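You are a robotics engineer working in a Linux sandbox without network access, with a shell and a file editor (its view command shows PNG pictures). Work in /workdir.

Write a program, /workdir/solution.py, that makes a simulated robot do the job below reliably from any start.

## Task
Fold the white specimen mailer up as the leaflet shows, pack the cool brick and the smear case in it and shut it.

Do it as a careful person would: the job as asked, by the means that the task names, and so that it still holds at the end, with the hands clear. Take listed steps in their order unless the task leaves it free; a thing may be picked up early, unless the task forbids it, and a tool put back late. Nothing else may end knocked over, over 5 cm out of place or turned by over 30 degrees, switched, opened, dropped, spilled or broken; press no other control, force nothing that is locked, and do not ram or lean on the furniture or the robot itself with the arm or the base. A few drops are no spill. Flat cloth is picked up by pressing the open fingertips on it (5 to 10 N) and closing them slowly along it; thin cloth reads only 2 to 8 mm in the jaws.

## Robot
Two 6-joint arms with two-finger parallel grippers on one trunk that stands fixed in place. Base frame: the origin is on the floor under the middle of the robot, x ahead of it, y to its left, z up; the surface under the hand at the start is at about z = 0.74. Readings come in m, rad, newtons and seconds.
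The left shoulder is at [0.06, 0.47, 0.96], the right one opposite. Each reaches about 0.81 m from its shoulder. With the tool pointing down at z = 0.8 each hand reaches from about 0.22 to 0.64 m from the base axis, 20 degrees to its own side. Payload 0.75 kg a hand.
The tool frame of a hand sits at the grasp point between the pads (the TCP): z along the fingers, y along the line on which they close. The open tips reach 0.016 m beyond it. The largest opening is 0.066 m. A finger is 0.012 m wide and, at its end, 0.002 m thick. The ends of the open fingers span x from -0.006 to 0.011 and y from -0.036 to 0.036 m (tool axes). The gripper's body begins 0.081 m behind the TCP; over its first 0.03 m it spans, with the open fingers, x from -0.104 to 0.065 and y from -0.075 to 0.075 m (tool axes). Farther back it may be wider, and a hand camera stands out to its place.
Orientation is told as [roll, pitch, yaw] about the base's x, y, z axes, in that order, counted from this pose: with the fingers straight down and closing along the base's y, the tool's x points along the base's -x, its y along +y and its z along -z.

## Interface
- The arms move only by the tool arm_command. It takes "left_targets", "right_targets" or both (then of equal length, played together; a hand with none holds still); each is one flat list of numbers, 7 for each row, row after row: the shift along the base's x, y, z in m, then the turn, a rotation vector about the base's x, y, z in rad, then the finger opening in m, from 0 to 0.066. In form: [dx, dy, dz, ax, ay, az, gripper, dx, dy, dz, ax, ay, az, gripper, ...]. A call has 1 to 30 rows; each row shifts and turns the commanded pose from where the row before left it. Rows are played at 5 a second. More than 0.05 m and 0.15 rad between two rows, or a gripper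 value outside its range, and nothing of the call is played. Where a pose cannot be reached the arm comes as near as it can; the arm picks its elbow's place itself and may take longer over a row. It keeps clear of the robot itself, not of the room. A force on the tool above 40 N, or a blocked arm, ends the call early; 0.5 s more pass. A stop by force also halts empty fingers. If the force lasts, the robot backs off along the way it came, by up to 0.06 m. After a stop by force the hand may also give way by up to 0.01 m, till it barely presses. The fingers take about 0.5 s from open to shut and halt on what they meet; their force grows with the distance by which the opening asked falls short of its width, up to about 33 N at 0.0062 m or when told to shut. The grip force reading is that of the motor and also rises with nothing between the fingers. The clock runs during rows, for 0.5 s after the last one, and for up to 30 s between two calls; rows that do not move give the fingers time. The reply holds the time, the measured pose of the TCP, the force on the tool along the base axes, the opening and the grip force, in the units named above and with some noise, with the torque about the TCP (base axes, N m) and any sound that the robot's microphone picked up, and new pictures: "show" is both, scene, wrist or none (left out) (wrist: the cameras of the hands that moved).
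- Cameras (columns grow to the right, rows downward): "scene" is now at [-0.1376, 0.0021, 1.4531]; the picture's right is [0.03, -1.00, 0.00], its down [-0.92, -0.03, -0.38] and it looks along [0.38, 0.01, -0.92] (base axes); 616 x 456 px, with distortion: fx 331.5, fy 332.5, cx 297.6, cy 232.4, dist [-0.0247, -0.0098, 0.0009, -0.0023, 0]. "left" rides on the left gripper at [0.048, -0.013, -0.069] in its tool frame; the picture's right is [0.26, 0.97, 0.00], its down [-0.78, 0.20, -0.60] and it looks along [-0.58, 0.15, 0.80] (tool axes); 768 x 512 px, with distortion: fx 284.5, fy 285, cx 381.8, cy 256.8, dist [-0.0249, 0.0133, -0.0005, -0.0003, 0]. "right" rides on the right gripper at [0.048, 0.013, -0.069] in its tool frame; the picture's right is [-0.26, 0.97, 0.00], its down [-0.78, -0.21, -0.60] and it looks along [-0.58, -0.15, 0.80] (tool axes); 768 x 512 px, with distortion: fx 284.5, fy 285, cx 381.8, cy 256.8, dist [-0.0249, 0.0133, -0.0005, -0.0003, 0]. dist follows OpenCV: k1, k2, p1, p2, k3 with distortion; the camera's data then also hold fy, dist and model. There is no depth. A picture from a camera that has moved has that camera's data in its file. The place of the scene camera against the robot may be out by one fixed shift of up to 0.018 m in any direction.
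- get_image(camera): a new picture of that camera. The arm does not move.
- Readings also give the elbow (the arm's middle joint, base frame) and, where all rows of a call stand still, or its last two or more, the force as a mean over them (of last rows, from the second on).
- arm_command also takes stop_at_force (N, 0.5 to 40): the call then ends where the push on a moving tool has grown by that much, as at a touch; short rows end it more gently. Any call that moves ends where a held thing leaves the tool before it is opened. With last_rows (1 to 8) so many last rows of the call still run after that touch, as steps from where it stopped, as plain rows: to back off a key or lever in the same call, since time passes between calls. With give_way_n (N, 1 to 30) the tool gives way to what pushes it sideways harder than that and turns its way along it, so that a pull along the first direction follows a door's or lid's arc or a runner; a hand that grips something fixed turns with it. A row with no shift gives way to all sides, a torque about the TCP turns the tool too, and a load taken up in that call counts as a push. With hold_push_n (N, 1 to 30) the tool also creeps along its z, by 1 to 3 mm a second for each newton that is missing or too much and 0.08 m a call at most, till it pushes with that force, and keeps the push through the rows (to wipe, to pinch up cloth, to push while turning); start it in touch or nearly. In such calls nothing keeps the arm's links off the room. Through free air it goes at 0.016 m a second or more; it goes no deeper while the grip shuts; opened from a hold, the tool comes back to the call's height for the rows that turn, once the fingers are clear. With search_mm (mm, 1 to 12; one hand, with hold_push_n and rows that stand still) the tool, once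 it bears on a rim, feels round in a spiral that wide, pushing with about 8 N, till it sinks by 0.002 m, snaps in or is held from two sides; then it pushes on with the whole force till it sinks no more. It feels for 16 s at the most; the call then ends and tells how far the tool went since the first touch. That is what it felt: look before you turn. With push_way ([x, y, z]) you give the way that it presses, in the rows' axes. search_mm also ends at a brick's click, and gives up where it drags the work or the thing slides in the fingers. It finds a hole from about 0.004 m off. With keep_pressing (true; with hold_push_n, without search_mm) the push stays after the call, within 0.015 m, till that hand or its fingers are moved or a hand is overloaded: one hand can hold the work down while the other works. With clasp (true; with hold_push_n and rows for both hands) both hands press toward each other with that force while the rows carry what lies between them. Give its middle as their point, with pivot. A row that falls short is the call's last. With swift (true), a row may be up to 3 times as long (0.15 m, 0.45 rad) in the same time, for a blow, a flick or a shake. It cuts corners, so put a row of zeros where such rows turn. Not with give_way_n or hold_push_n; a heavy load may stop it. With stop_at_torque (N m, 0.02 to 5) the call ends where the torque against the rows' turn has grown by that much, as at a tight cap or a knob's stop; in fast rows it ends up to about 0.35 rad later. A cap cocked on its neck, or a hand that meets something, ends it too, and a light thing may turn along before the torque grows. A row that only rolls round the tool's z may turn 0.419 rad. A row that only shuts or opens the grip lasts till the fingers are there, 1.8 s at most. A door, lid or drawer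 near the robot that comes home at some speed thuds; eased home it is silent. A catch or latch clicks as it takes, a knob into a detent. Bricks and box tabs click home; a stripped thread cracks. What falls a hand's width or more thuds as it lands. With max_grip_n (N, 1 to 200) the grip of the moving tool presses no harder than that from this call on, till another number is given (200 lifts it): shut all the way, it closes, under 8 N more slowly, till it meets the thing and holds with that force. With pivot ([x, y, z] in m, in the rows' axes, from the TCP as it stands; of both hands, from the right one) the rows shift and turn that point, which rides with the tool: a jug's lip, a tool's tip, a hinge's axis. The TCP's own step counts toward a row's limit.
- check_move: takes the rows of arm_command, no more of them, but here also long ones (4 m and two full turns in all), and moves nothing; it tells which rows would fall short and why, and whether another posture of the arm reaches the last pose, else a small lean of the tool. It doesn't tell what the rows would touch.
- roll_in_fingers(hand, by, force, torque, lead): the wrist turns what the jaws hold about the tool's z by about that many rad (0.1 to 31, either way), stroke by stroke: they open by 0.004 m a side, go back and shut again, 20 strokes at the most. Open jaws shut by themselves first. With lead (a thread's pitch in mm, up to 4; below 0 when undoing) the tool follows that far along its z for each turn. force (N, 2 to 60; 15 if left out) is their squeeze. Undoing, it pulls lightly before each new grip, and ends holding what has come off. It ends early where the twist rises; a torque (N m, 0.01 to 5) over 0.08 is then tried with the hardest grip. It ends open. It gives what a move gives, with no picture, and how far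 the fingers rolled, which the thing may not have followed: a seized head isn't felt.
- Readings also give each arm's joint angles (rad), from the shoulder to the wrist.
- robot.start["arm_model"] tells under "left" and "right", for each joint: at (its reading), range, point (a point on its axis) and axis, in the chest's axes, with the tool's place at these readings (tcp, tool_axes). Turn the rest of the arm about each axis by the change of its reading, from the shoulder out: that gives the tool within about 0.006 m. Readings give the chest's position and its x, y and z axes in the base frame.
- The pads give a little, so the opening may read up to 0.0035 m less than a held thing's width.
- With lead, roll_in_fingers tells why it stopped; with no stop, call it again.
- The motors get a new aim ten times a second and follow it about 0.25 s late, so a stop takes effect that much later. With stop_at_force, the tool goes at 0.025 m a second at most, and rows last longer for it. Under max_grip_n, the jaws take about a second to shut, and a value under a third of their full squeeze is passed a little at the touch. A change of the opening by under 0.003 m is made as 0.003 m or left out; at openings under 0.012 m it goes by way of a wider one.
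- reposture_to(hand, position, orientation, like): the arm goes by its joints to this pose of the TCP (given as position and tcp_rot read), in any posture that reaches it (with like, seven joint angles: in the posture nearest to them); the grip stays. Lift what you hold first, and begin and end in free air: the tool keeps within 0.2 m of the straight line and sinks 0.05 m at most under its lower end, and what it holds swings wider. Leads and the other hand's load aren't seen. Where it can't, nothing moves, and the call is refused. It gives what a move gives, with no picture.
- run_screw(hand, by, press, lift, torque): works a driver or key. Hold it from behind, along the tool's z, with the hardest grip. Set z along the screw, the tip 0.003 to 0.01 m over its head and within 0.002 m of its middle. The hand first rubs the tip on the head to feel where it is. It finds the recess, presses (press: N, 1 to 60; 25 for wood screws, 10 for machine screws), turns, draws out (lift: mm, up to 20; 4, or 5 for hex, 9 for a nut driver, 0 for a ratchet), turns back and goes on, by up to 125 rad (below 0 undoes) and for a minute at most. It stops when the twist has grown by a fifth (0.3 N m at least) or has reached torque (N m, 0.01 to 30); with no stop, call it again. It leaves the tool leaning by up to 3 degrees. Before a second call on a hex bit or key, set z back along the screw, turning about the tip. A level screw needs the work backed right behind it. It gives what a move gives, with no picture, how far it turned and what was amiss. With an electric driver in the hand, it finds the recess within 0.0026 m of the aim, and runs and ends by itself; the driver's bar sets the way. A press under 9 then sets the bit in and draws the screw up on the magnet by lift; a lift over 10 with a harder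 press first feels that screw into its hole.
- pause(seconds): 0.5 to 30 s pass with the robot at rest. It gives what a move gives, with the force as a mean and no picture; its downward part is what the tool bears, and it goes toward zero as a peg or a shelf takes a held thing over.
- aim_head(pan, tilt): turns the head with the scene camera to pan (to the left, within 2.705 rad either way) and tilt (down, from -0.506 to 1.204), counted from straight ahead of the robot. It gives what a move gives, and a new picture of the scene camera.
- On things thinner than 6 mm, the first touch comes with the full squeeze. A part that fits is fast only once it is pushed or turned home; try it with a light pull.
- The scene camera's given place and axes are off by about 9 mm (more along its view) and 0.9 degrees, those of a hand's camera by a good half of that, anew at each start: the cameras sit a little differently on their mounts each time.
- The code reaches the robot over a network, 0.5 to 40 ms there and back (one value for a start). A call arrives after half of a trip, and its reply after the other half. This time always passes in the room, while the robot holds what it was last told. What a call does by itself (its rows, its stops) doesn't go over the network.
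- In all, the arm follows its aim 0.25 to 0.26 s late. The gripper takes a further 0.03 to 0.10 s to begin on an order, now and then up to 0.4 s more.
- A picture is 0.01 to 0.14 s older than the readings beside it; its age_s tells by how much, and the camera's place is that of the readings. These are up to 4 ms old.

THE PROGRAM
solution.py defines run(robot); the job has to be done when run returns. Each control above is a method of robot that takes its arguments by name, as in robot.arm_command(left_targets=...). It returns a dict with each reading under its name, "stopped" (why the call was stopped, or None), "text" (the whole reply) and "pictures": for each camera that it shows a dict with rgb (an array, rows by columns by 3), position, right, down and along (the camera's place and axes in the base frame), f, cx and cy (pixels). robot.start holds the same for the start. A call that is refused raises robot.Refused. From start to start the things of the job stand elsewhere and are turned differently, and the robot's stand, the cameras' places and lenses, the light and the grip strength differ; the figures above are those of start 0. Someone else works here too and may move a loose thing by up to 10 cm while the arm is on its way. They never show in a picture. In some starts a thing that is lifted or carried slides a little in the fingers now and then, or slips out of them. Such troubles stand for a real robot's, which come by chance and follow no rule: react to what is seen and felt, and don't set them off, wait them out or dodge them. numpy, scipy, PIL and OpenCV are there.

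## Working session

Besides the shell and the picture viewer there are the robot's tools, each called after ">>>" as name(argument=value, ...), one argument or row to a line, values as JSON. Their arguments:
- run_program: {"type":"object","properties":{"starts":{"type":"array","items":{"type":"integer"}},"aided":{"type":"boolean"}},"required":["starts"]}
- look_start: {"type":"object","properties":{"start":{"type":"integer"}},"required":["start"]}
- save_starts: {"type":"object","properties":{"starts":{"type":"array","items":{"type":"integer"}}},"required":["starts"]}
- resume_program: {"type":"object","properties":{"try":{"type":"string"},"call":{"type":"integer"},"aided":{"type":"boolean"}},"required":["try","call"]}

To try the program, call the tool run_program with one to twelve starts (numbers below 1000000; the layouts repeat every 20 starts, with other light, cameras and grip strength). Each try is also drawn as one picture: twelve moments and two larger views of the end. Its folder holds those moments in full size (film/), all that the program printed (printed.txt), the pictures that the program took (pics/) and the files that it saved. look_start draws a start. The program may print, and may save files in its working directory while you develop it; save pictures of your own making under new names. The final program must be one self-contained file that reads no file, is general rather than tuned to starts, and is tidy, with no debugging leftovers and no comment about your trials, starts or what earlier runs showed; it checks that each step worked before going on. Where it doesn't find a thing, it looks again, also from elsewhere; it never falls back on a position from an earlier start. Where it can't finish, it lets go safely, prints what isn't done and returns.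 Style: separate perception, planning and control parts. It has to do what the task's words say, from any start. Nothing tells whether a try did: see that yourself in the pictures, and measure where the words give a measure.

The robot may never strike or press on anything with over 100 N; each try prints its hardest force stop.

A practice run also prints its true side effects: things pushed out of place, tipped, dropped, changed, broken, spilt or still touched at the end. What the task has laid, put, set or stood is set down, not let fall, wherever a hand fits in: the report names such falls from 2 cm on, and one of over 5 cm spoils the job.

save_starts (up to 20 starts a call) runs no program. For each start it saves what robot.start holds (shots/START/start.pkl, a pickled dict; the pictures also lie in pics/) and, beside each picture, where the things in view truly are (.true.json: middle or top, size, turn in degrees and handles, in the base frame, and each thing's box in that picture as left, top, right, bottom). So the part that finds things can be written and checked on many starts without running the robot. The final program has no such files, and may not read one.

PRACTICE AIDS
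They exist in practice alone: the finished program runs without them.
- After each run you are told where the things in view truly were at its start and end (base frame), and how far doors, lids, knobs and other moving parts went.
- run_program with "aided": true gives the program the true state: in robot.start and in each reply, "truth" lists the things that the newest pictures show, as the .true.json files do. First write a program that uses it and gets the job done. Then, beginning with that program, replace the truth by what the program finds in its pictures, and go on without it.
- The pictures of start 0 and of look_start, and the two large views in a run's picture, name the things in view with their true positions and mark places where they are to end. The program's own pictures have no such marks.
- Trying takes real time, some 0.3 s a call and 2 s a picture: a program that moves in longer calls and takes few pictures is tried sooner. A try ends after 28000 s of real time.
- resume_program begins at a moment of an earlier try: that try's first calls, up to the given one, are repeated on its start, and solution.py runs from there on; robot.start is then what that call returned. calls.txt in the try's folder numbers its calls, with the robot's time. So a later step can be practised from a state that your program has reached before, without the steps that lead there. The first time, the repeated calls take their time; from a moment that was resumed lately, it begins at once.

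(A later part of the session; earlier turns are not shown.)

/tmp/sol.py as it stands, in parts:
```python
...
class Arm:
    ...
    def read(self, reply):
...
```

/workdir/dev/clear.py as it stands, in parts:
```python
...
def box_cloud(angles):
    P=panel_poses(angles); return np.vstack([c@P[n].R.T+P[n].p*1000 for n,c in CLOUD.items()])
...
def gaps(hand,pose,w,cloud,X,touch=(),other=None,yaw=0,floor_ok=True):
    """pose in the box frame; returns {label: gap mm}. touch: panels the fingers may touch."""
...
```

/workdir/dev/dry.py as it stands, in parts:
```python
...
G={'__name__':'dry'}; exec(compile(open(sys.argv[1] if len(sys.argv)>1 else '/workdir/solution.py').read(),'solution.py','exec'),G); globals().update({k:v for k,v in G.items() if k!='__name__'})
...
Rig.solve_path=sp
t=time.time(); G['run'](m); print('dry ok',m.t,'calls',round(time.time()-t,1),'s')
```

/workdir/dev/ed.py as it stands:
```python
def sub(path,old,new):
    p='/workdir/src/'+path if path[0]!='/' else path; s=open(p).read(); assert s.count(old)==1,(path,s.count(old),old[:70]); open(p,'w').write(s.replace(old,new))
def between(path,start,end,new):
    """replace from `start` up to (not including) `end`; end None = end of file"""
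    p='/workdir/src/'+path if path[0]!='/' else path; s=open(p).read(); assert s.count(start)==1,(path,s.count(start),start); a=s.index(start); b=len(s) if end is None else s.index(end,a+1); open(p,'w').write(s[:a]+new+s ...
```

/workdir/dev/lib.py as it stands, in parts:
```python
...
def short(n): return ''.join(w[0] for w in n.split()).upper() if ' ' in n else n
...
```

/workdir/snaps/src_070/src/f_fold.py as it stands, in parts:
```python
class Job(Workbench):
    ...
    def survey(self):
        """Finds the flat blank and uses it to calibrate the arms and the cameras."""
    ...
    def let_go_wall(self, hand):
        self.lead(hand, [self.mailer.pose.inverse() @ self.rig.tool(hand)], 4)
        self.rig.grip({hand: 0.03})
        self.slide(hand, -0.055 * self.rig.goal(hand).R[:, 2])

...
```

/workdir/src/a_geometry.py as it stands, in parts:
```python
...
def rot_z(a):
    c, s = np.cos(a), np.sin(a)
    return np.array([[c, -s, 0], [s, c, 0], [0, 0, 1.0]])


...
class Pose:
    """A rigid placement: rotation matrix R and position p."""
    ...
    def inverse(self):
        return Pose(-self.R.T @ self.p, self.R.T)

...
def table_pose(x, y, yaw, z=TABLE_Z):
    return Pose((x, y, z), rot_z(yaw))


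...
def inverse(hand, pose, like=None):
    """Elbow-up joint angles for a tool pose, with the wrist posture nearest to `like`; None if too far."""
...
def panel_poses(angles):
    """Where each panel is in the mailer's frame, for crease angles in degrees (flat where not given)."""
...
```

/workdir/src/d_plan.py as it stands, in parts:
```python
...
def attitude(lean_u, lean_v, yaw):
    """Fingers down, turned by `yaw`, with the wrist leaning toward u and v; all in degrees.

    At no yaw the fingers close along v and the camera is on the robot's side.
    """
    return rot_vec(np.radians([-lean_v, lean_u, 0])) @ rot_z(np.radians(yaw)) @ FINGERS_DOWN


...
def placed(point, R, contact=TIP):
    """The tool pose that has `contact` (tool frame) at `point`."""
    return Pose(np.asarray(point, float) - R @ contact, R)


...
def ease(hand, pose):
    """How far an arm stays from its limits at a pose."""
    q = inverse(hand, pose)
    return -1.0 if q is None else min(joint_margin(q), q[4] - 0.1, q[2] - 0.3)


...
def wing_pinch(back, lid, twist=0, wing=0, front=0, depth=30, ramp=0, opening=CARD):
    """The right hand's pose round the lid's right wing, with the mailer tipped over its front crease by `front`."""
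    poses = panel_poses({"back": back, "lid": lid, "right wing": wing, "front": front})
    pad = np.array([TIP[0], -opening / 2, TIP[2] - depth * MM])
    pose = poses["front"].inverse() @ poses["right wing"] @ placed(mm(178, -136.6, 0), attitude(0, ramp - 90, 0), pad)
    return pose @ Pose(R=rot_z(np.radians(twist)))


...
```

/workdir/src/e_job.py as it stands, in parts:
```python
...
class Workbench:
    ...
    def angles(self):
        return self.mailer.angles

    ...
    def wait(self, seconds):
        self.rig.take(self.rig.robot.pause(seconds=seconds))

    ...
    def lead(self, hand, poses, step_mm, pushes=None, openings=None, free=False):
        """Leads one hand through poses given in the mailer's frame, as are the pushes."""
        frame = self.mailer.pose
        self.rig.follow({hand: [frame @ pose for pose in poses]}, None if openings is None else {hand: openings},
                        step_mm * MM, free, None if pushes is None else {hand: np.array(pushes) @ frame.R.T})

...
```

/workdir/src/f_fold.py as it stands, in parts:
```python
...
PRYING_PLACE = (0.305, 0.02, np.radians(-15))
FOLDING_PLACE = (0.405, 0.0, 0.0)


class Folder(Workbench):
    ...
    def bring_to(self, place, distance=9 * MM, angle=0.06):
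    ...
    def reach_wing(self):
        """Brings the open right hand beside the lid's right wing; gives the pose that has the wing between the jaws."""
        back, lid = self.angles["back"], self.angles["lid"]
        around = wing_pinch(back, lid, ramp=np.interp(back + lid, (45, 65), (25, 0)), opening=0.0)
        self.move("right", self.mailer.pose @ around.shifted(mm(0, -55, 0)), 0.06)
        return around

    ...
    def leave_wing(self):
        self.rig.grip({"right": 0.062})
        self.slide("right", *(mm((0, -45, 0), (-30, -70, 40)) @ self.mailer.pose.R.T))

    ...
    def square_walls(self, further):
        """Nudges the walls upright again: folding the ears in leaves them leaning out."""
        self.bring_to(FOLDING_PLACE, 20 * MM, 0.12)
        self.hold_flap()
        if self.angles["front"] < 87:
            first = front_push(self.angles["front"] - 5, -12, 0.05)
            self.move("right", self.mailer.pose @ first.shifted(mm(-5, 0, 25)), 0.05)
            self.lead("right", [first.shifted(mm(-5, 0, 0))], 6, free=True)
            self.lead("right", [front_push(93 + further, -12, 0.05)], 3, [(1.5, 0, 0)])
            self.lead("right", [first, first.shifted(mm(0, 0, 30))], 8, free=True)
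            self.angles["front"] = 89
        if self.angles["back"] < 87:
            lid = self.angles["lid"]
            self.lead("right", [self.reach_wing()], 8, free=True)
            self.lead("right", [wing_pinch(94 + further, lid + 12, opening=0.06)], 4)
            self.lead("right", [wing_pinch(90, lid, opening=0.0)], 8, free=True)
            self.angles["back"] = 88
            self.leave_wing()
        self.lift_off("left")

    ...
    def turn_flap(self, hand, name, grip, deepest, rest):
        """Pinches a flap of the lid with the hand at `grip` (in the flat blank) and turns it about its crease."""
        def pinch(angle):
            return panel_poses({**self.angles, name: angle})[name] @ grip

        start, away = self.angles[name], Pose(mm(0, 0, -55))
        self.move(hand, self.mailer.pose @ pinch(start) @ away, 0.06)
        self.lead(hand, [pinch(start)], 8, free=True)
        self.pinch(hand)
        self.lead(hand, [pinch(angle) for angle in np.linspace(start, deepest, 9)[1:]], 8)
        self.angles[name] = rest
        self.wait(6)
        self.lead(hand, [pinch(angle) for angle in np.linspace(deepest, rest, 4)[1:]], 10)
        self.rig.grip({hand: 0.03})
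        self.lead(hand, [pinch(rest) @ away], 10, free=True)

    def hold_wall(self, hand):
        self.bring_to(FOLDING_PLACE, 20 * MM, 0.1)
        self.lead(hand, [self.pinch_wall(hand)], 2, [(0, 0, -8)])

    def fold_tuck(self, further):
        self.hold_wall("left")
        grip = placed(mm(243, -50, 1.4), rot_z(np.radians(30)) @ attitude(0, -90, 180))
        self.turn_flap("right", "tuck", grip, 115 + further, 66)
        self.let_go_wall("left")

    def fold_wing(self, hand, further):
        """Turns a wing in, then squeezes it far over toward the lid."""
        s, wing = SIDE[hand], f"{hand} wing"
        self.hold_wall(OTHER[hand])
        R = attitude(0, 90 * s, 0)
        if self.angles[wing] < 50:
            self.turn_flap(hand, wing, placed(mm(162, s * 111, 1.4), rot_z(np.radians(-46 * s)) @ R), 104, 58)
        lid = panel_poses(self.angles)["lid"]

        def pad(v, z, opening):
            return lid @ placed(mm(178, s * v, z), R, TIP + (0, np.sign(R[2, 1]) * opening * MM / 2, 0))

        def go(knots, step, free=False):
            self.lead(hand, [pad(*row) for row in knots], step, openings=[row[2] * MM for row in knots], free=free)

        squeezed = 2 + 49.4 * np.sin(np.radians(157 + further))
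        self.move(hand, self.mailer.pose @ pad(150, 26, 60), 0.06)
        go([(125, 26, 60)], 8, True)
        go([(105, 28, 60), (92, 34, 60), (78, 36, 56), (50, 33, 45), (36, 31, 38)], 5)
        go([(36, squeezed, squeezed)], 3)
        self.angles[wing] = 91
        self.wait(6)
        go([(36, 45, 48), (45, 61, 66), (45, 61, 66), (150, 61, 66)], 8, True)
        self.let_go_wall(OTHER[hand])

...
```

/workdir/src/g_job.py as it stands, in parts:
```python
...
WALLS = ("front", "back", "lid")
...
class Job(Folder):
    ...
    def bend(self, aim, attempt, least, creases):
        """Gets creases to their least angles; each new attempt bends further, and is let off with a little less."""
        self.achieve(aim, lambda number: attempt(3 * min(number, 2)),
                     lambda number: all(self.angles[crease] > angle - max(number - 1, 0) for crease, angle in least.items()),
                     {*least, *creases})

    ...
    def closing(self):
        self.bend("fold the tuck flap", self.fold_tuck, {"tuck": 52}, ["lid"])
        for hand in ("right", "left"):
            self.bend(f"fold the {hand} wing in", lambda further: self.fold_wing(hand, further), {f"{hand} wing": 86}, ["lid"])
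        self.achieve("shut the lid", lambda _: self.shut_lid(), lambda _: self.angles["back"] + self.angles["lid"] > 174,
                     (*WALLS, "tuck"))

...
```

```bash
cd /workdir && cat > /tmp/tk.py <<'E'
exec(open('/workdir/dev/lib.py').read())
import itertools
def worst_tuck(grip,away,deep=121,pr=False):
    out=[]
    for dx,dy,yaw,lid,back in itertools.product((-.012,.012),(-.012,.012),(-.07,.07),(-45,-25),(87,92)):
        B=table_pose(0.405+dx,dy,yaw); A=dict(back=back,lid=lid)
        P=lambda a:B@panel_poses({**A,'tuck':a})['tuck']@grip
        ps=[P(0)@Pose(mm(0,0,-away))]+[P(a) for a in np.linspace(0,deep,7)]+[P(66)@Pose(mm(0,0,-55))]
        out.append([ease('right',p) for p in ps])
        if pr and min(out[-1])<0.05: print(dx,dy,yaw,lid,back,np.array(out[-1]),inverse('right',ps[int(np.argmin(out[-1]))]))
    return np.min(out,0)
print(JOINT_RANGE.T)
print(worst_tuck(placed(mm(243,-50,1.4),rot_z(np.radians(30))@attitude(0,-90,180)),55,pr=True))
for yz in (0,10,20,30,40,50):
    print(yz,worst_tuck(placed(mm(243,-50,1.4),rot_z(np.radians(yz))@attitude(0,-90,180)),55))
E
cd /tmp; python3 /tmp/tk.py
```

```text
[[-3.05 -1.81  0.04 -3.05 -1.83 -3.05]
 [ 3.05  1.22  3.11  3.05  2.2   3.05]]
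-0.012 -0.012 0.07 -45 87 [-1.   -1.    0.06  0.31  0.45  0.53  0.54  0.49  0.6 ] None
-0.012 -0.012 0.07 -45 92 [-1.   -1.    0.21  0.4   0.52  0.58  0.57  0.5   0.67] None
-0.012 0.012 -0.07 -45 87 [0.07 0.03 0.26 0.42 0.53 0.5  0.54 0.42 0.66] [0.39 1.19 0.59 1.25 1.45 2.3 ]
-0.012 0.012 0.07 -45 87 [-1.   -1.   -1.    0.26  0.41  0.5   0.51  0.46  0.57] None
-0.012 0.012 0.07 -45 92 [-1.   -1.    0.15  0.36  0.49  0.55  0.54  0.48  0.64] None
0.012 -0.012 -0.07 -45 87 [-1.   -1.    0.19  0.38  0.5   0.55  0.57  0.51  0.66] None
0.012 -0.012 0.07 -45 87 [-1.   -1.   -1.    0.2   0.38  0.47  0.49  0.44  0.53] None
0.012 -0.012 0.07 -45 92 [-1.   -1.    0.06  0.31  0.46  0.53  0.53  0.46  0.6 ] None
0.012 0.012 -0.07 -45 87 [-1.   -1.    0.14  0.34  0.47  0.51  0.53  0.48  0.63] None
0.012 0.012 -0.07 -45 92 [0.06 0.01 0.26 0.42 0.53 0.49 0.56 0.41 0.62] [0.39 1.21 0.5  1.21 1.44 2.3 ]
0.012 0.012 0.07 -45 87 [-1.   -1.   -1.    0.13  0.34  0.44  0.46  0.42  0.5 ] None
0.012 0.012 0.07 -45 92 [-1.   -1.   -1.    0.27  0.42  0.49  0.5   0.44  0.58] None
0.012 0.012 0.07 -25 87 [0.09 0.04 0.32 0.47 0.56 0.58 0.53 0.43 0.65] [0.44 1.18 0.44 1.12 1.46 2.13]
[-1.   -1.   -1.    0.13  0.34  0.44  0.28  0.22  0.5 ]
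0 [0.08 0.01 0.03 0.06 0.08 0.1  0.1  0.1  0.15]
10 [-0.05 -0.16  0.01  0.12  0.19  0.23  0.25  0.23  0.29]
20 [-1.   -1.   -1.    0.14  0.27  0.35  0.36  0.34  0.41]
30 [-1.   -1.   -1.    0.13  0.34  0.44  0.28  0.22  0.5 ]
40 [-1.   -1.   -1.    0.02  0.21  0.18 -0.06 -0.08  0.24]
50 [-1.   -1.   -1.   -1.    0.01 -0.05 -0.09 -0.08 -0.06]
```

```bash
cd /workdir && python3 - <<'E'
import sys; sys.path.insert(0,'dev')
from ed import *
sub('/workdir/dev/dry.py','''t=time.time(); G['run']''','''if os.environ.get('SEED'):
    seed=int(os.environ['SEED']); rng=np.random.default_rng(seed)
    def bring(s,place,distance=Dev.bring_to.__defaults__[0],angle=Dev.bring_to.__defaults__[1]):
        a=seed//2*np.pi/4; s.mailer.pose=table_pose(place[0]+distance*np.cos(a),place[1]+distance*np.sin(a),place[2]+angle*(1 if seed%2 else -1),0.7404)
        if s.angles['lid']<-15: s.angles['lid']=rng.choice([-46,-20])
    Dev.bring_to=bring
t=time.time(); G['run']''')
sub('f_fold.py','''FOLDING_PLACE = (0.405, 0.0, 0.0)
''','''FOLDING_PLACE = (0.405, 0.0, 0.0)
CLOSING_PLACE = (0.38, 0.0, -0.02)
''')
sub('f_fold.py','''    def hold_wall(self, hand):
        self.bring_to(FOLDING_PLACE, 20 * MM, 0.1)''','''    def hold_wall(self, hand):
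        self.bring_to(CLOSING_PLACE, 13 * MM, 0.07)''')
sub('f_fold.py','''        self.bring_to(FOLDING_PLACE, 20 * MM, 0.1)
        self.bear''','''        self.bring_to(CLOSING_PLACE, 13 * MM, 0.07)
        self.bear''')
sub('f_fold.py','''        self.bring_to(FOLDING_PLACE, 20 * MM, 0.12)
        s = SIDE[hand]''','''        self.bring_to(FOLDING_PLACE, 13 * MM, 0.08)
        s = SIDE[hand]''')
sub('f_fold.py','''        self.bring_to(FOLDING_PLACE, 20 * MM, 0.12)
''','''        self.bring_to(FOLDING_PLACE, 13 * MM, 0.08)
''')
E
cat > dev/edge.sh <<'E'
#!/bin/bash
# dry runs with the mailer at the rim of what bring_to lets pass
cd /workdir; seq 0 15 | OMP_NUM_THREADS=1 xargs -P2 -I{} sh -c 'SEED={} python3 dev/dry.py > /tmp/edge{}.txt 2>&1'
for i in $(seq 0 15); do grep -E "hand|platform|leaflet|table|margin|pitch|reach |Error|line|UNF" /tmp/edge$i.txt | sed -E 's/ [a-z0-9]+\/[A-Za-z]+=-?[0-9]+//g' | sed "s/^/$i /"; done
E
chmod +x dev/edge.sh; dev/edge.sh | grep -vE "platform [3-7]$|hand [3-7]$" | cut -c1-170 | sort -k2 | head -120
```

```text
1   ! <lambda>:50 crease_front:162 right margin 0.08 [ 0.3   1.14  1.12  1.72  1.39 -1.66] leaflet 4 f-/RW=-1
3   ! <lambda>:50 crease_front:162 right margin 0.08 [ 0.31  1.14  1.12  1.73  1.38 -1.67] leaflet 7 f-/RW=-1
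15   ! <lambda>:50 crease_front:162 right margin 0.09 [ 0.29  1.13  1.15  1.72  1.4  -1.68] leaflet 7 f-/RW=-1
5   ! <lambda>:50 crease_front:162 right margin 0.10 [ 0.32  1.12  1.16  1.74  1.38 -1.69] f-/RW=-1
14   ! <lambda>:82 shut_lid:516 left reach 0.593
14   ! <lambda>:82 shut_lid:520 left reach 0.589
0   ! <lambda>:82 shut_lid:529 left platform -1
10   ! <lambda>:82 shut_lid:529 left platform -10
6   ! <lambda>:82 shut_lid:529 left platform -10
9   ! <lambda>:82 shut_lid:529 left platform -10
8   ! <lambda>:82 shut_lid:529 left platform -11
14   ! <lambda>:82 shut_lid:529 left platform -2
15   ! <lambda>:82 shut_lid:529 left platform -2
2   ! <lambda>:82 shut_lid:529 left platform -2
3   ! <lambda>:82 shut_lid:529 left platform -2
13   ! <lambda>:82 shut_lid:529 left platform -4
12   ! <lambda>:82 shut_lid:529 left platform -5
4   ! <lambda>:82 shut_lid:529 left platform -5
11   ! <lambda>:82 shut_lid:529 left platform -9
7   ! <lambda>:82 shut_lid:529 left platform -9
1   ! <lambda>:82 shut_lid:529 left platform 0
9   ! <lambda>:82 shut_lid:531 left platform -0
8   ! <lambda>:82 shut_lid:531 left platform -1
10   ! <lambda>:82 shut_lid:531 left platform 1
6   ! <lambda>:82 shut_lid:531 left platform 1
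11   ! crease_front:159 lift_off:213 left platform -1
7   ! crease_front:159 lift_off:213 left platform -1
10   ! crease_front:159 lift_off:213 left platform -2
6   ! crease_front:159 lift_off:213 left platform -2
8   ! crease_front:159 lift_off:213 left platform -3
9   ! crease_front:159 lift_off:213 left platform -4
12   ! crease_front:159 lift_off:213 left platform 2
4   ! crease_front:159 lift_off:213 left platform 2
9   ! fold_ears:248 fold_ear:261 left platform 1
8   ! fold_ears:248 fold_ear:261 right platform 1
9   ! fold_ears:248 fold_ear:262 left platform 0
8   ! fold_ears:248 fold_ear:262 right platform 0
7   ! fold_ears:248 fold_ear:263 left pitch 0.21
9   ! fold_ears:248 fold_ear:263 left pitch 0.22
10   ! fold_ears:248 fold_ear:263 right pitch 0.21
8   ! fold_ears:248 fold_ear:263 right pitch 0.22
1   ! fold_wing:477 turn_flap:451 left reach 0.585Setback while trying to fold the left wing in: the left hand cannot reach [0.47 0.08 0.86]
1   ! fold_wing:477 turn_flap:451 left reach 0.585Setback while trying to fold the left wing in: the left hand cannot reach [0.47 0.08 0.86]
11   ! fold_wing:477 turn_flap:454 left margin 0.09 [ 0.8   1.13  0.35 -0.04  1.85  1.01] reach 0.604
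7   ! fold_wing:477 turn_flap:454 left reach 0.591
10   ! fold_wing:477 turn_flap:454 right reach 0.587
12   ! fold_wing:477 turn_flap:454 right reach 0.591
8   ! fold_wing:477 turn_flap:454 right reach 0.591
14   ! fold_wing:477 turn_flap:454 right reach 0.600
6   ! fold_wing:477 turn_flap:454 right reach 0.600
11   ! fold_wing:477 turn_flap:457 left reach 0.592
6   ! fold_wing:477 turn_flap:457 right reach 0.587
14   ! fold_wing:477 turn_flap:457 right reach 0.588
10   ! hold:193 land:171 left platform -0
6   ! hold:193 land:171 left platform -0
11   ! hold:193 land:171 left platform -1
7   ! hold:193 land:171 left platform -1
8   ! hold:193 land:171 left platform -1
9   ! hold:193 land:171 left platform -4
11   ! hold:193 land:173 left platform -1
7   ! hold:193 land:173 left platform -1
10   ! hold:193 land:173 left platform -2
6   ! hold:193 land:173 left platform -2
8   ! hold:193 land:173 left platform -3
9   ! hold:193 land:173 left platform -4
12   ! hold:193 land:173 left platform 2
4   ! hold:193 land:173 left platform 2
15   ! leave_wing:143 slide:121 right leaflet 4
1   ! leave_wing:143 slide:121 right margin 0.09 [ 0.28  1.13  1.14  1.71  1.4  -1.67] leaflet 2
3   ! leave_wing:143 slide:121 right margin 0.09 [ 0.29  1.13  1.14  1.72  1.4  -1.67] leaflet 4
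15   ! stand_back:113 move_both:110 left reach 0.590
1   ! stand_back:113 move_both:110 left reach 0.591
1   ! stand_back:113 move_both:110 left reach 0.591
15   ! withdraw:137 slide:121 left reach 0.587
1   ! withdraw:137 slide:121 left reach 0.588
1   ! withdraw:137 slide:121 left reach 0.588
7 @291 fold tuck flap:Setback while trying to fold the tuck flap: the right hand cannot reach [ 0.56 -0.1   0.91]
11 @291 fold tuck flap:Setback while trying to fold the tuck flap: the right hand cannot reach [ 0.56 -0.11  0.91]
5 @291 fold tuck flap:Setback while trying to fold the tuck flap: the right hand cannot reach [ 0.57 -0.09  0.91]
13 @291 fold tuck flap:Setback while trying to fold the tuck flap: the right hand cannot reach [ 0.57 -0.12  0.91]
1 @291 fold tuck flap:Setback while trying to fold the tuck flap: the right hand cannot reach [ 0.58 -0.1   0.91]
3 @291 fold tuck flap:Setback while trying to fold the tuck flap: the right hand cannot reach [ 0.58 -0.1   0.91]
7 @299 fold tuck flap AGAIN:Setback while trying to fold the tuck flap: the right hand cannot reach [ 0.56 -0.1   0.91]
11 @299 fold tuck flap AGAIN:Setback while trying to fold the tuck flap: the right hand cannot reach [ 0.56 -0.11  0.91]
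5 @299 fold tuck flap AGAIN:Setback while trying to fold the tuck flap: the right hand cannot reach [ 0.57 -0.09  0.91]
3 @299 fold tuck flap AGAIN:Setback while trying to fold the tuck flap: the right hand cannot reach [ 0.58 -0.1   0.91]
5 @306 fold tuck flap AGAIN:Setback while trying to fold the tuck flap: the right hand cannot reach [ 0.57 -0.09  0.91]
3 @306 fold tuck flap AGAIN:Setback while trying to fold the tuck flap: the right hand cannot reach [ 0.58 -0.1   0.91]
4 @310 fold right wing in:Setback while trying to fold the right wing in: the right hand cannot reach [ 0.46 -0.07  0.86]
1 @317 fold right wing in:Setback while trying to fold the right wing in: the right hand cannot reach [ 0.54 -0.15  0.87]
4 @323 fold right wing in AGAIN:Setback while trying to fold the right wing in: the right hand cannot reach [ 0.46 -0.07  0.86]
1 @324 fold right wing in AGAIN:Setback while trying to fold the right wing in: the right hand cannot reach [ 0.54 -0.15  0.87]
5 @331 fold right wing in:Setback while trying to fold the right wing in: the right hand cannot reach [ 0.52 -0.14  0.87]
3 @331 fold right wing in:Setback while trying to fold the right wing in: the right hand cannot reach [ 0.53 -0.14  0.87]
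15 @333 fold left wing in:Setback while trying to fold the left wing in: the left hand cannot reach [0.47 0.08 0.86]
10 @335 fold left wing in:Setback while trying to fold the left wing in: the left hand cannot reach [0.52 0.14 0.87]
8 @335 fold left wing in:Setback while trying to fold the left wing in: the left hand cannot reach [0.52 0.14 0.87]
12 @335 fold left wing in:Setback while trying to fold the left wing in: the left hand cannot reach [0.53 0.13 0.87]
5 @338 fold right wing in AGAIN:Setback while trying to fold the right wing in: the right hand cannot reach [ 0.52 -0.14  0.87]
3 @338 fold right wing in AGAIN:Setback while trying to fold the right wing in: the right hand cannot reach [ 0.53 -0.14  0.87]
10 @342 fold left wing in AGAIN:Setback while trying to fold the left wing in: the left hand cannot reach [0.52 0.14 0.87]
5 @345 fold right wing in AGAIN:Setback while trying to fold the right wing in: the right hand cannot reach [ 0.52 -0.14  0.87]
3 @345 fold right wing in AGAIN:Setback while trying to fold the right wing in: the right hand cannot reach [ 0.53 -0.14  0.87]
5 @352 fold right wing in AGAIN:Setback while trying to fold the right wing in: the right hand cannot reach [ 0.52 -0.14  0.87]
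5 @359 fold right wing in AGAIN:Setback while trying to fold the right wing in: the right hand cannot reach [ 0.52 -0.14  0.87]
5 UNFINISHED fold the right wing in
```

```bash
cd /workdir && python3 - <<'E'
import sys; sys.path.insert(0,'dev')
from ed import *
sub('/workdir/dev/dry.py','''        if s.angles['lid']<-15: s.angles['lid']=rng.choice([-46,-20])''','''        if s.angles['lid']<-5: s.angles['lid']=rng.choice(getattr(s,'lids',[-46,-24]))
    _rl=Dev.raise_lid
    def rl(s,f): _rl(s,f); s.lids=[-27,-10]
    Dev.raise_lid=rl
    _cl=Dev.closing
    def cl(s): s.angles['lid']=-40; _cl(s)
    Dev.closing=cl
    if os.environ.get('ONLY'):
        def only(s):
            s.survey(); s.angles.update({c:90 for c in CREASES if c.split()[-1] not in ('wing','tuck')}); s.closing()
        Dev.work=only''')
sub('f_fold.py','''CLOSING_PLACE = (0.38, 0.0, -0.02)
''','')
sub('f_fold.py','''    def hold_wall(self, hand):
        self.bring_to(CLOSING_PLACE, 13 * MM, 0.07)''','''    def hold_wall(self, hand):
        self.bring_to(FOLDING_PLACE, 13 * MM, 0.08)''')
sub('f_fold.py','''        self.bring_to(CLOSING_PLACE, 13 * MM, 0.07)
        self.bear''','''        self.bring_to(FOLDING_PLACE, 13 * MM, 0.08)
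        self.bear''')
sub('f_fold.py','''    def fold_tuck(self''','''    def raise_lid(self, further):
        """Pushes the lid, which leans far back, toward upright by its wing, so that its flaps come within reach."""
        self.hold_wall("left")
        start = self.angles["lid"]
        self.lead("right", [self.reach_wing()], 8, free=True)
        self.lead("right", [wing_pinch(90, lid, 10, opening=0.06) for lid in np.linspace(start, 8 + further, 4)], 5, [(-2, 0, 0)])
        self.angles["lid"] = -18
        self.wait(4)
        self.lead("right", [wing_pinch(90, -18, opening=0.0)], 8, free=True)
        self.leave_wing()
        self.let_go_wall("left")

    def fold_tuck(self''')
sub('g_job.py','''        self.bend("fold the tuck''','''        self.bend("raise the lid", self.raise_lid, {"lid": -27}, WALLS)
        self.bend("fold the tuck''')
E
sed -i 's/ | sed -E .s\/ \[a-z0-9\].*\/\/g. | sed "s/ | sed "s/; s/"hand|platform/"body|lump|cam|wrist|hand|platform/' dev/edge.sh; cat dev/edge.sh; ONLY=1 dev/edge.sh | grep -vE "platform [3-7]$|hand [3-7]$" | cut -c1-170 | sort -k2 | head -90
```

```text
#!/bin/bash
# dry runs with the mailer at the rim of what bring_to lets pass
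cd /workdir; seq 0 15 | OMP_NUM_THREADS=1 xargs -P2 -I{} sh -c 'SEED={} python3 dev/dry.py > /tmp/edge{}.txt 2>&1'
for i in $(seq 0 15); do grep -E "body|lump|cam|wrist|hand|platform|leaflet|table|margin|pitch|reach |Error|line|UNF" /tmp/edge$i.txt | sed "s/^/$i /"; done
1   ! <lambda>:83 shut_lid:527 left body/tuck=1 cam/tuck=-12
13   ! <lambda>:83 shut_lid:527 left body/tuck=1 cam/tuck=-12
15   ! <lambda>:83 shut_lid:527 left body/tuck=1 cam/tuck=-12
2   ! <lambda>:83 shut_lid:527 left body/tuck=1 cam/tuck=-12
3   ! <lambda>:83 shut_lid:527 left body/tuck=1 cam/tuck=-12
5   ! <lambda>:83 shut_lid:527 left body/tuck=1 cam/tuck=-12
8   ! <lambda>:83 shut_lid:527 left body/tuck=1 cam/tuck=-12
9   ! <lambda>:83 shut_lid:527 left body/tuck=1 cam/tuck=-12
10   ! <lambda>:83 shut_lid:527 left cam/tuck=-3
11   ! <lambda>:83 shut_lid:527 left cam/tuck=-3
4   ! <lambda>:83 shut_lid:527 left cam/tuck=-3
6   ! <lambda>:83 shut_lid:527 left cam/tuck=-3
7   ! <lambda>:83 shut_lid:527 left cam/tuck=-3
12   ! <lambda>:83 shut_lid:527 left reach 0.585 body/tuck=1 cam/tuck=-12
0   ! <lambda>:83 shut_lid:527 left reach 0.587 body/tuck=1 cam/tuck=-12
14   ! <lambda>:83 shut_lid:527 left reach 0.590 body/tuck=1 cam/tuck=-12
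0   ! <lambda>:83 shut_lid:531 left body/tuck=4 cam/tuck=-8
1   ! <lambda>:83 shut_lid:531 left body/tuck=4 cam/tuck=-8
12   ! <lambda>:83 shut_lid:531 left body/tuck=4 cam/tuck=-8
13   ! <lambda>:83 shut_lid:531 left body/tuck=4 cam/tuck=-8
15   ! <lambda>:83 shut_lid:531 left body/tuck=4 cam/tuck=-8
2   ! <lambda>:83 shut_lid:531 left body/tuck=4 cam/tuck=-8
3   ! <lambda>:83 shut_lid:531 left body/tuck=4 cam/tuck=-8
5   ! <lambda>:83 shut_lid:531 left body/tuck=4 cam/tuck=-8
8   ! <lambda>:83 shut_lid:531 left body/tuck=4 cam/tuck=-8
9   ! <lambda>:83 shut_lid:531 left body/tuck=4 cam/tuck=-8
10   ! <lambda>:83 shut_lid:531 left cam/tuck=-2
11   ! <lambda>:83 shut_lid:531 left cam/tuck=-2
4   ! <lambda>:83 shut_lid:531 left cam/tuck=-2
6   ! <lambda>:83 shut_lid:531 left cam/tuck=-2
7   ! <lambda>:83 shut_lid:531 left cam/tuck=-2
14   ! <lambda>:83 shut_lid:531 left reach 0.586 body/tuck=4 cam/tuck=-8
9   ! <lambda>:83 shut_lid:540 left platform -0
8   ! <lambda>:83 shut_lid:540 left platform -1
10   ! <lambda>:83 shut_lid:540 left platform 0
6   ! <lambda>:83 shut_lid:540 left platform 0
11   ! <lambda>:83 shut_lid:540 left platform 2
7   ! <lambda>:83 shut_lid:540 left platform 2
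0   ! draw_back:124 slide:121 left lump/tuck=2
0   ! draw_back:124 slide:121 left lump/tuck=2
1   ! draw_back:124 slide:121 left lump/tuck=2
1   ! draw_back:124 slide:121 left lump/tuck=2
10   ! draw_back:124 slide:121 left lump/tuck=2
11   ! draw_back:124 slide:121 left lump/tuck=2
12   ! draw_back:124 slide:121 left lump/tuck=2
13   ! draw_back:124 slide:121 left lump/tuck=2
13   ! draw_back:124 slide:121 left lump/tuck=2
14   ! draw_back:124 slide:121 left lump/tuck=2
14   ! draw_back:124 slide:121 left lump/tuck=2
15   ! draw_back:124 slide:121 left lump/tuck=2
15   ! draw_back:124 slide:121 left lump/tuck=2
4   ! draw_back:124 slide:121 left lump/tuck=2
4   ! draw_back:124 slide:121 left lump/tuck=2
5   ! draw_back:124 slide:121 left lump/tuck=2
6   ! draw_back:124 slide:121 left lump/tuck=2
6   ! draw_back:124 slide:121 left lump/tuck=2
7   ! draw_back:124 slide:121 left lump/tuck=2
7   ! draw_back:124 slide:121 left lump/tuck=2
9   ! draw_back:124 slide:121 left lump/tuck=2
9   ! draw_back:124 slide:121 left lump/tuck=2
1   ! draw_back:124 slide:121 right lump/tuck=2
12   ! draw_back:124 slide:121 right lump/tuck=2
13   ! draw_back:124 slide:121 right lump/tuck=2
15   ! draw_back:124 slide:121 right lump/tuck=2
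4   ! draw_back:124 slide:121 right lump/tuck=2
5   ! draw_back:124 slide:121 right lump/tuck=2
7   ! draw_back:124 slide:121 right lump/tuck=2
8   ! draw_back:124 slide:121 right lump/tuck=2
3   ! fold_tuck:479 turn_flap:450 right reach 0.600
3   ! fold_tuck:479 turn_flap:451 right reach 0.594
3   ! fold_tuck:479 turn_flap:453 right reach 0.588 f+/tuck=-10 f-/tuck=-0
0   ! fold_wing:485 hold_wall:462 left lump/tuck=2
1   ! fold_wing:485 hold_wall:462 left lump/tuck=2
11   ! fold_wing:485 hold_wall:462 left lump/tuck=2
12   ! fold_wing:485 hold_wall:462 left lump/tuck=2
13   ! fold_wing:485 hold_wall:462 left lump/tuck=2
14   ! fold_wing:485 hold_wall:462 left lump/tuck=2
15   ! fold_wing:485 hold_wall:462 left lump/tuck=2
4   ! fold_wing:485 hold_wall:462 left lump/tuck=2
6   ! fold_wing:485 hold_wall:462 left lump/tuck=2
7   ! fold_wing:485 hold_wall:462 left lump/tuck=2
9   ! fold_wing:485 hold_wall:462 left lump/tuck=2
1   ! fold_wing:485 hold_wall:462 right lump/tuck=2
12   ! fold_wing:485 hold_wall:462 right lump/tuck=2
13   ! fold_wing:485 hold_wall:462 right lump/tuck=2
15   ! fold_wing:485 hold_wall:462 right lump/tuck=2
4   ! fold_wing:485 hold_wall:462 right lump/tuck=2
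5   ! fold_wing:485 hold_wall:462 right lump/tuck=2
7   ! fold_wing:485 hold_wall:462 right lump/tuck=2
8   ! fold_wing:485 hold_wall:462 right lump/tuck=2
```

```bash
cd /workdir && cat > /tmp/tk.py <<'E'
exec(open('/workdir/dev/lib.py').read())
import itertools
SH={c:90 for c in CREASES if c.split()[-1] not in ('wing','tuck')}
def worst_case(hand,name,grip,start,deep,x0,lids=(-44,-25),d=0.011,a=0.06,y0=0,t0=0):
    out=[]
    for k,yaw,lid in itertools.product(range(8),(-a,a),lids):
        B=table_pose(x0+d*np.cos(k*np.pi/4),y0+d*np.sin(k*np.pi/4),t0+yaw); A=dict(back=89,lid=lid)
        P=lambda a:B@panel_poses({**A,name:a})[name]@grip
        ps=[P(start)@Pose(mm(0,0,-55))]+[P(a) for a in np.linspace(start,deep,5)]
        out.append([ease(hand,p) for p in ps])
    return np.min(out,0)
def clear(hand,name,grip,start,deep):
    W={}
    for lid in (-44,-25):
        for a in np.linspace(start,deep,6):
            A={**SH,'lid':lid,'tuck':66,name:a}; cl=box_cloud(A)
            for k,v in gaps(hand,panel_poses(A)[name]@grip,60 if a==start else 3,cl,0.4).items():
                if '/' in k and k.split('/')[1] not in('platform',short(name)): W[k]=min(W.get(k,99),v)
    return {k:round(v) for k,v in W.items() if v<8}
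for x0 in (0.405,0.39):
  for rot in (20,30):
    for st in (0,20,30):
        g=placed(mm(243,-50,1.4),rot_z(np.radians(rot))@attitude(0,-90,180)); print('tuck',x0,rot,st,worst_case('right','tuck',g,st,121,x0))
  for rot in (20,28,36,46):
    for st in (0,20):
        g=placed(mm(162,-111,1.4),rot_z(np.radians(rot))@attitude(0,-90,0)); print('wing',x0,rot,st,worst_case('right','right wing',g,st,104,x0),clear('right','right wing',g,st,104))
E
cd /tmp; python3 /tmp/tk.py
```

```text
tuck 0.405 20 0 [-1.   -1.    0.17  0.35  0.41  0.37]
tuck 0.405 20 20 [0.15 0.08 0.27 0.38 0.41 0.37]
tuck 0.405 20 30 [0.25 0.17 0.31 0.39 0.41 0.37]
tuck 0.405 30 0 [-1.   -1.    0.14  0.41  0.48  0.27]
tuck 0.405 30 20 [-1.   -1.    0.3   0.46  0.42  0.27]
tuck 0.405 30 30 [0.22 0.13 0.36 0.48 0.39 0.27]
wing 0.405 20 0 [0.16 0.14 0.48 0.03 0.3  0.34] {}
wing 0.405 20 20 [ 0.5   0.41  0.26 -0.07  0.42  0.34] {}
wing 0.405 28 0 [0.09 0.09 0.43 0.02 0.36 0.25] {}
wing 0.405 28 20 [0.44 0.37 0.22 0.08 0.47 0.25] {}
wing 0.405 36 0 [-0.06  0.01  0.36  0.23  0.47 -1.  ] {}
wing 0.405 36 20 [ 0.36  0.3   0.33  0.27  0.43 -1.  ] {}
wing 0.405 46 0 [-1.   -1.    0.24  0.38  0.31 -1.  ] {'body/tuck': 4}
wing 0.405 46 20 [ 0.18  0.18  0.34  0.38  0.26 -1.  ] {'body/tuck': 4}
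tuck 0.39 20 0 [-0.   -0.05  0.23  0.39  0.45  0.4 ]
tuck 0.39 20 20 [0.22 0.16 0.32 0.42 0.45 0.4 ]
tuck 0.39 20 30 [0.31 0.23 0.36 0.43 0.44 0.4 ]
tuck 0.39 30 0 [-1.   -1.    0.22  0.46  0.43  0.24]
tuck 0.39 30 20 [0.14 0.08 0.36 0.48 0.37 0.24]
tuck 0.39 30 30 [0.3  0.22 0.41 0.5  0.35 0.24]
wing 0.39 20 0 [ 0.21  0.19  0.51 -0.04  0.31  0.38] {}
wing 0.39 20 20 [ 0.53  0.45  0.26 -0.04  0.43  0.38] {}
wing 0.39 28 0 [ 0.16  0.15  0.47 -0.01  0.35  0.31] {}
wing 0.39 28 20 [0.49 0.41 0.21 0.06 0.47 0.31] {}
wing 0.39 36 0 [0.07 0.09 0.41 0.2  0.48 0.19] {}
wing 0.39 36 20 [0.41 0.36 0.31 0.25 0.48 0.19] {}
wing 0.39 46 0 [-1.   -0.07  0.3   0.43  0.37 -1.  ] {'body/tuck': 4}
wing 0.39 46 20 [ 0.27  0.25  0.4   0.43  0.33 -1.  ] {'body/tuck': 4}
```

```bash
cd /workdir && python3 - <<'E'
import sys; sys.path.insert(0,'dev')
from ed import *
between('/workdir/dev/dry.py','''    _rl=Dev.raise_lid''','''    _cl=''','')
between('f_fold.py','    def raise_lid','    def fold_tuck','')
sub('g_job.py','''        self.bend("raise the lid", self.raise_lid, {"lid": -27}, WALLS)
''','')
sub('f_fold.py','''FOLDING_PLACE = (0.405, 0.0, 0.0)
''','''FOLDING_PLACE = (0.405, 0.0, 0.0)
CLOSING_PLACE = (0.39, 0.0, 0.0)
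''')
sub('f_fold.py','''    def hold_wall(self, hand):
        self.bring_to(FOLDING_PLACE, 13 * MM, 0.08)''','''    def hold_wall(self, hand):
        self.bring_to(CLOSING_PLACE, 11 * MM)''')
sub('f_fold.py','''        self.bring_to(FOLDING_PLACE, 13 * MM, 0.08)
        self.bear''','''        self.bring_to(CLOSING_PLACE, 13 * MM, 0.08)
        self.bear''')
sub('f_fold.py','start, away = self.angles[name], Pose','start, away = max(self.angles[name], 22), Pose')
sub('f_fold.py','rot_z(np.radians(30)) @ attitude(0, -90, 180)','rot_z(np.radians(24)) @ attitude(0, -90, 180)')
sub('f_fold.py','np.radians(-46 * s)','np.radians(-35 * s)')
E
ONLY=1 dev/edge.sh | grep -vE "platform [3-7]$|hand [3-7]$" | cut -d' ' -f2- | cut -c1-170 | sort | uniq -c | head -60
```

```text
      6   ! <lambda>:82 shut_lid:516 left body/tuck=-14 cam/LW=-14
      8   ! <lambda>:82 shut_lid:516 left body/tuck=4 cam/tuck=-12
      1   ! <lambda>:82 shut_lid:516 left reach 0.592 body/tuck=-14 cam/LW=-14
      1   ! <lambda>:82 shut_lid:516 left reach 0.595 body/tuck=-14 cam/LW=-14
      6   ! <lambda>:82 shut_lid:520 left body/tuck=-11 cam/LW=-14
      8   ! <lambda>:82 shut_lid:520 left cam/tuck=-8
      1   ! <lambda>:82 shut_lid:520 left reach 0.588 body/tuck=-11 cam/LW=-14
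      1   ! <lambda>:82 shut_lid:520 left reach 0.591 body/tuck=-11 cam/LW=-14
      2   ! <lambda>:82 shut_lid:529 left platform -1
      2   ! <lambda>:82 shut_lid:529 left platform -2
      4   ! <lambda>:82 shut_lid:529 left platform -4
      1   ! <lambda>:82 shut_lid:529 left platform -6
      1   ! <lambda>:82 shut_lid:529 left platform -7
      2   ! <lambda>:82 shut_lid:529 left platform 2
      1   ! fold_wing:477 turn_flap:454 left reach 0.586
      1   ! fold_wing:477 turn_flap:454 right reach 0.589
      1   ! fold_wing:477 turn_flap:454 right reach 0.596
```

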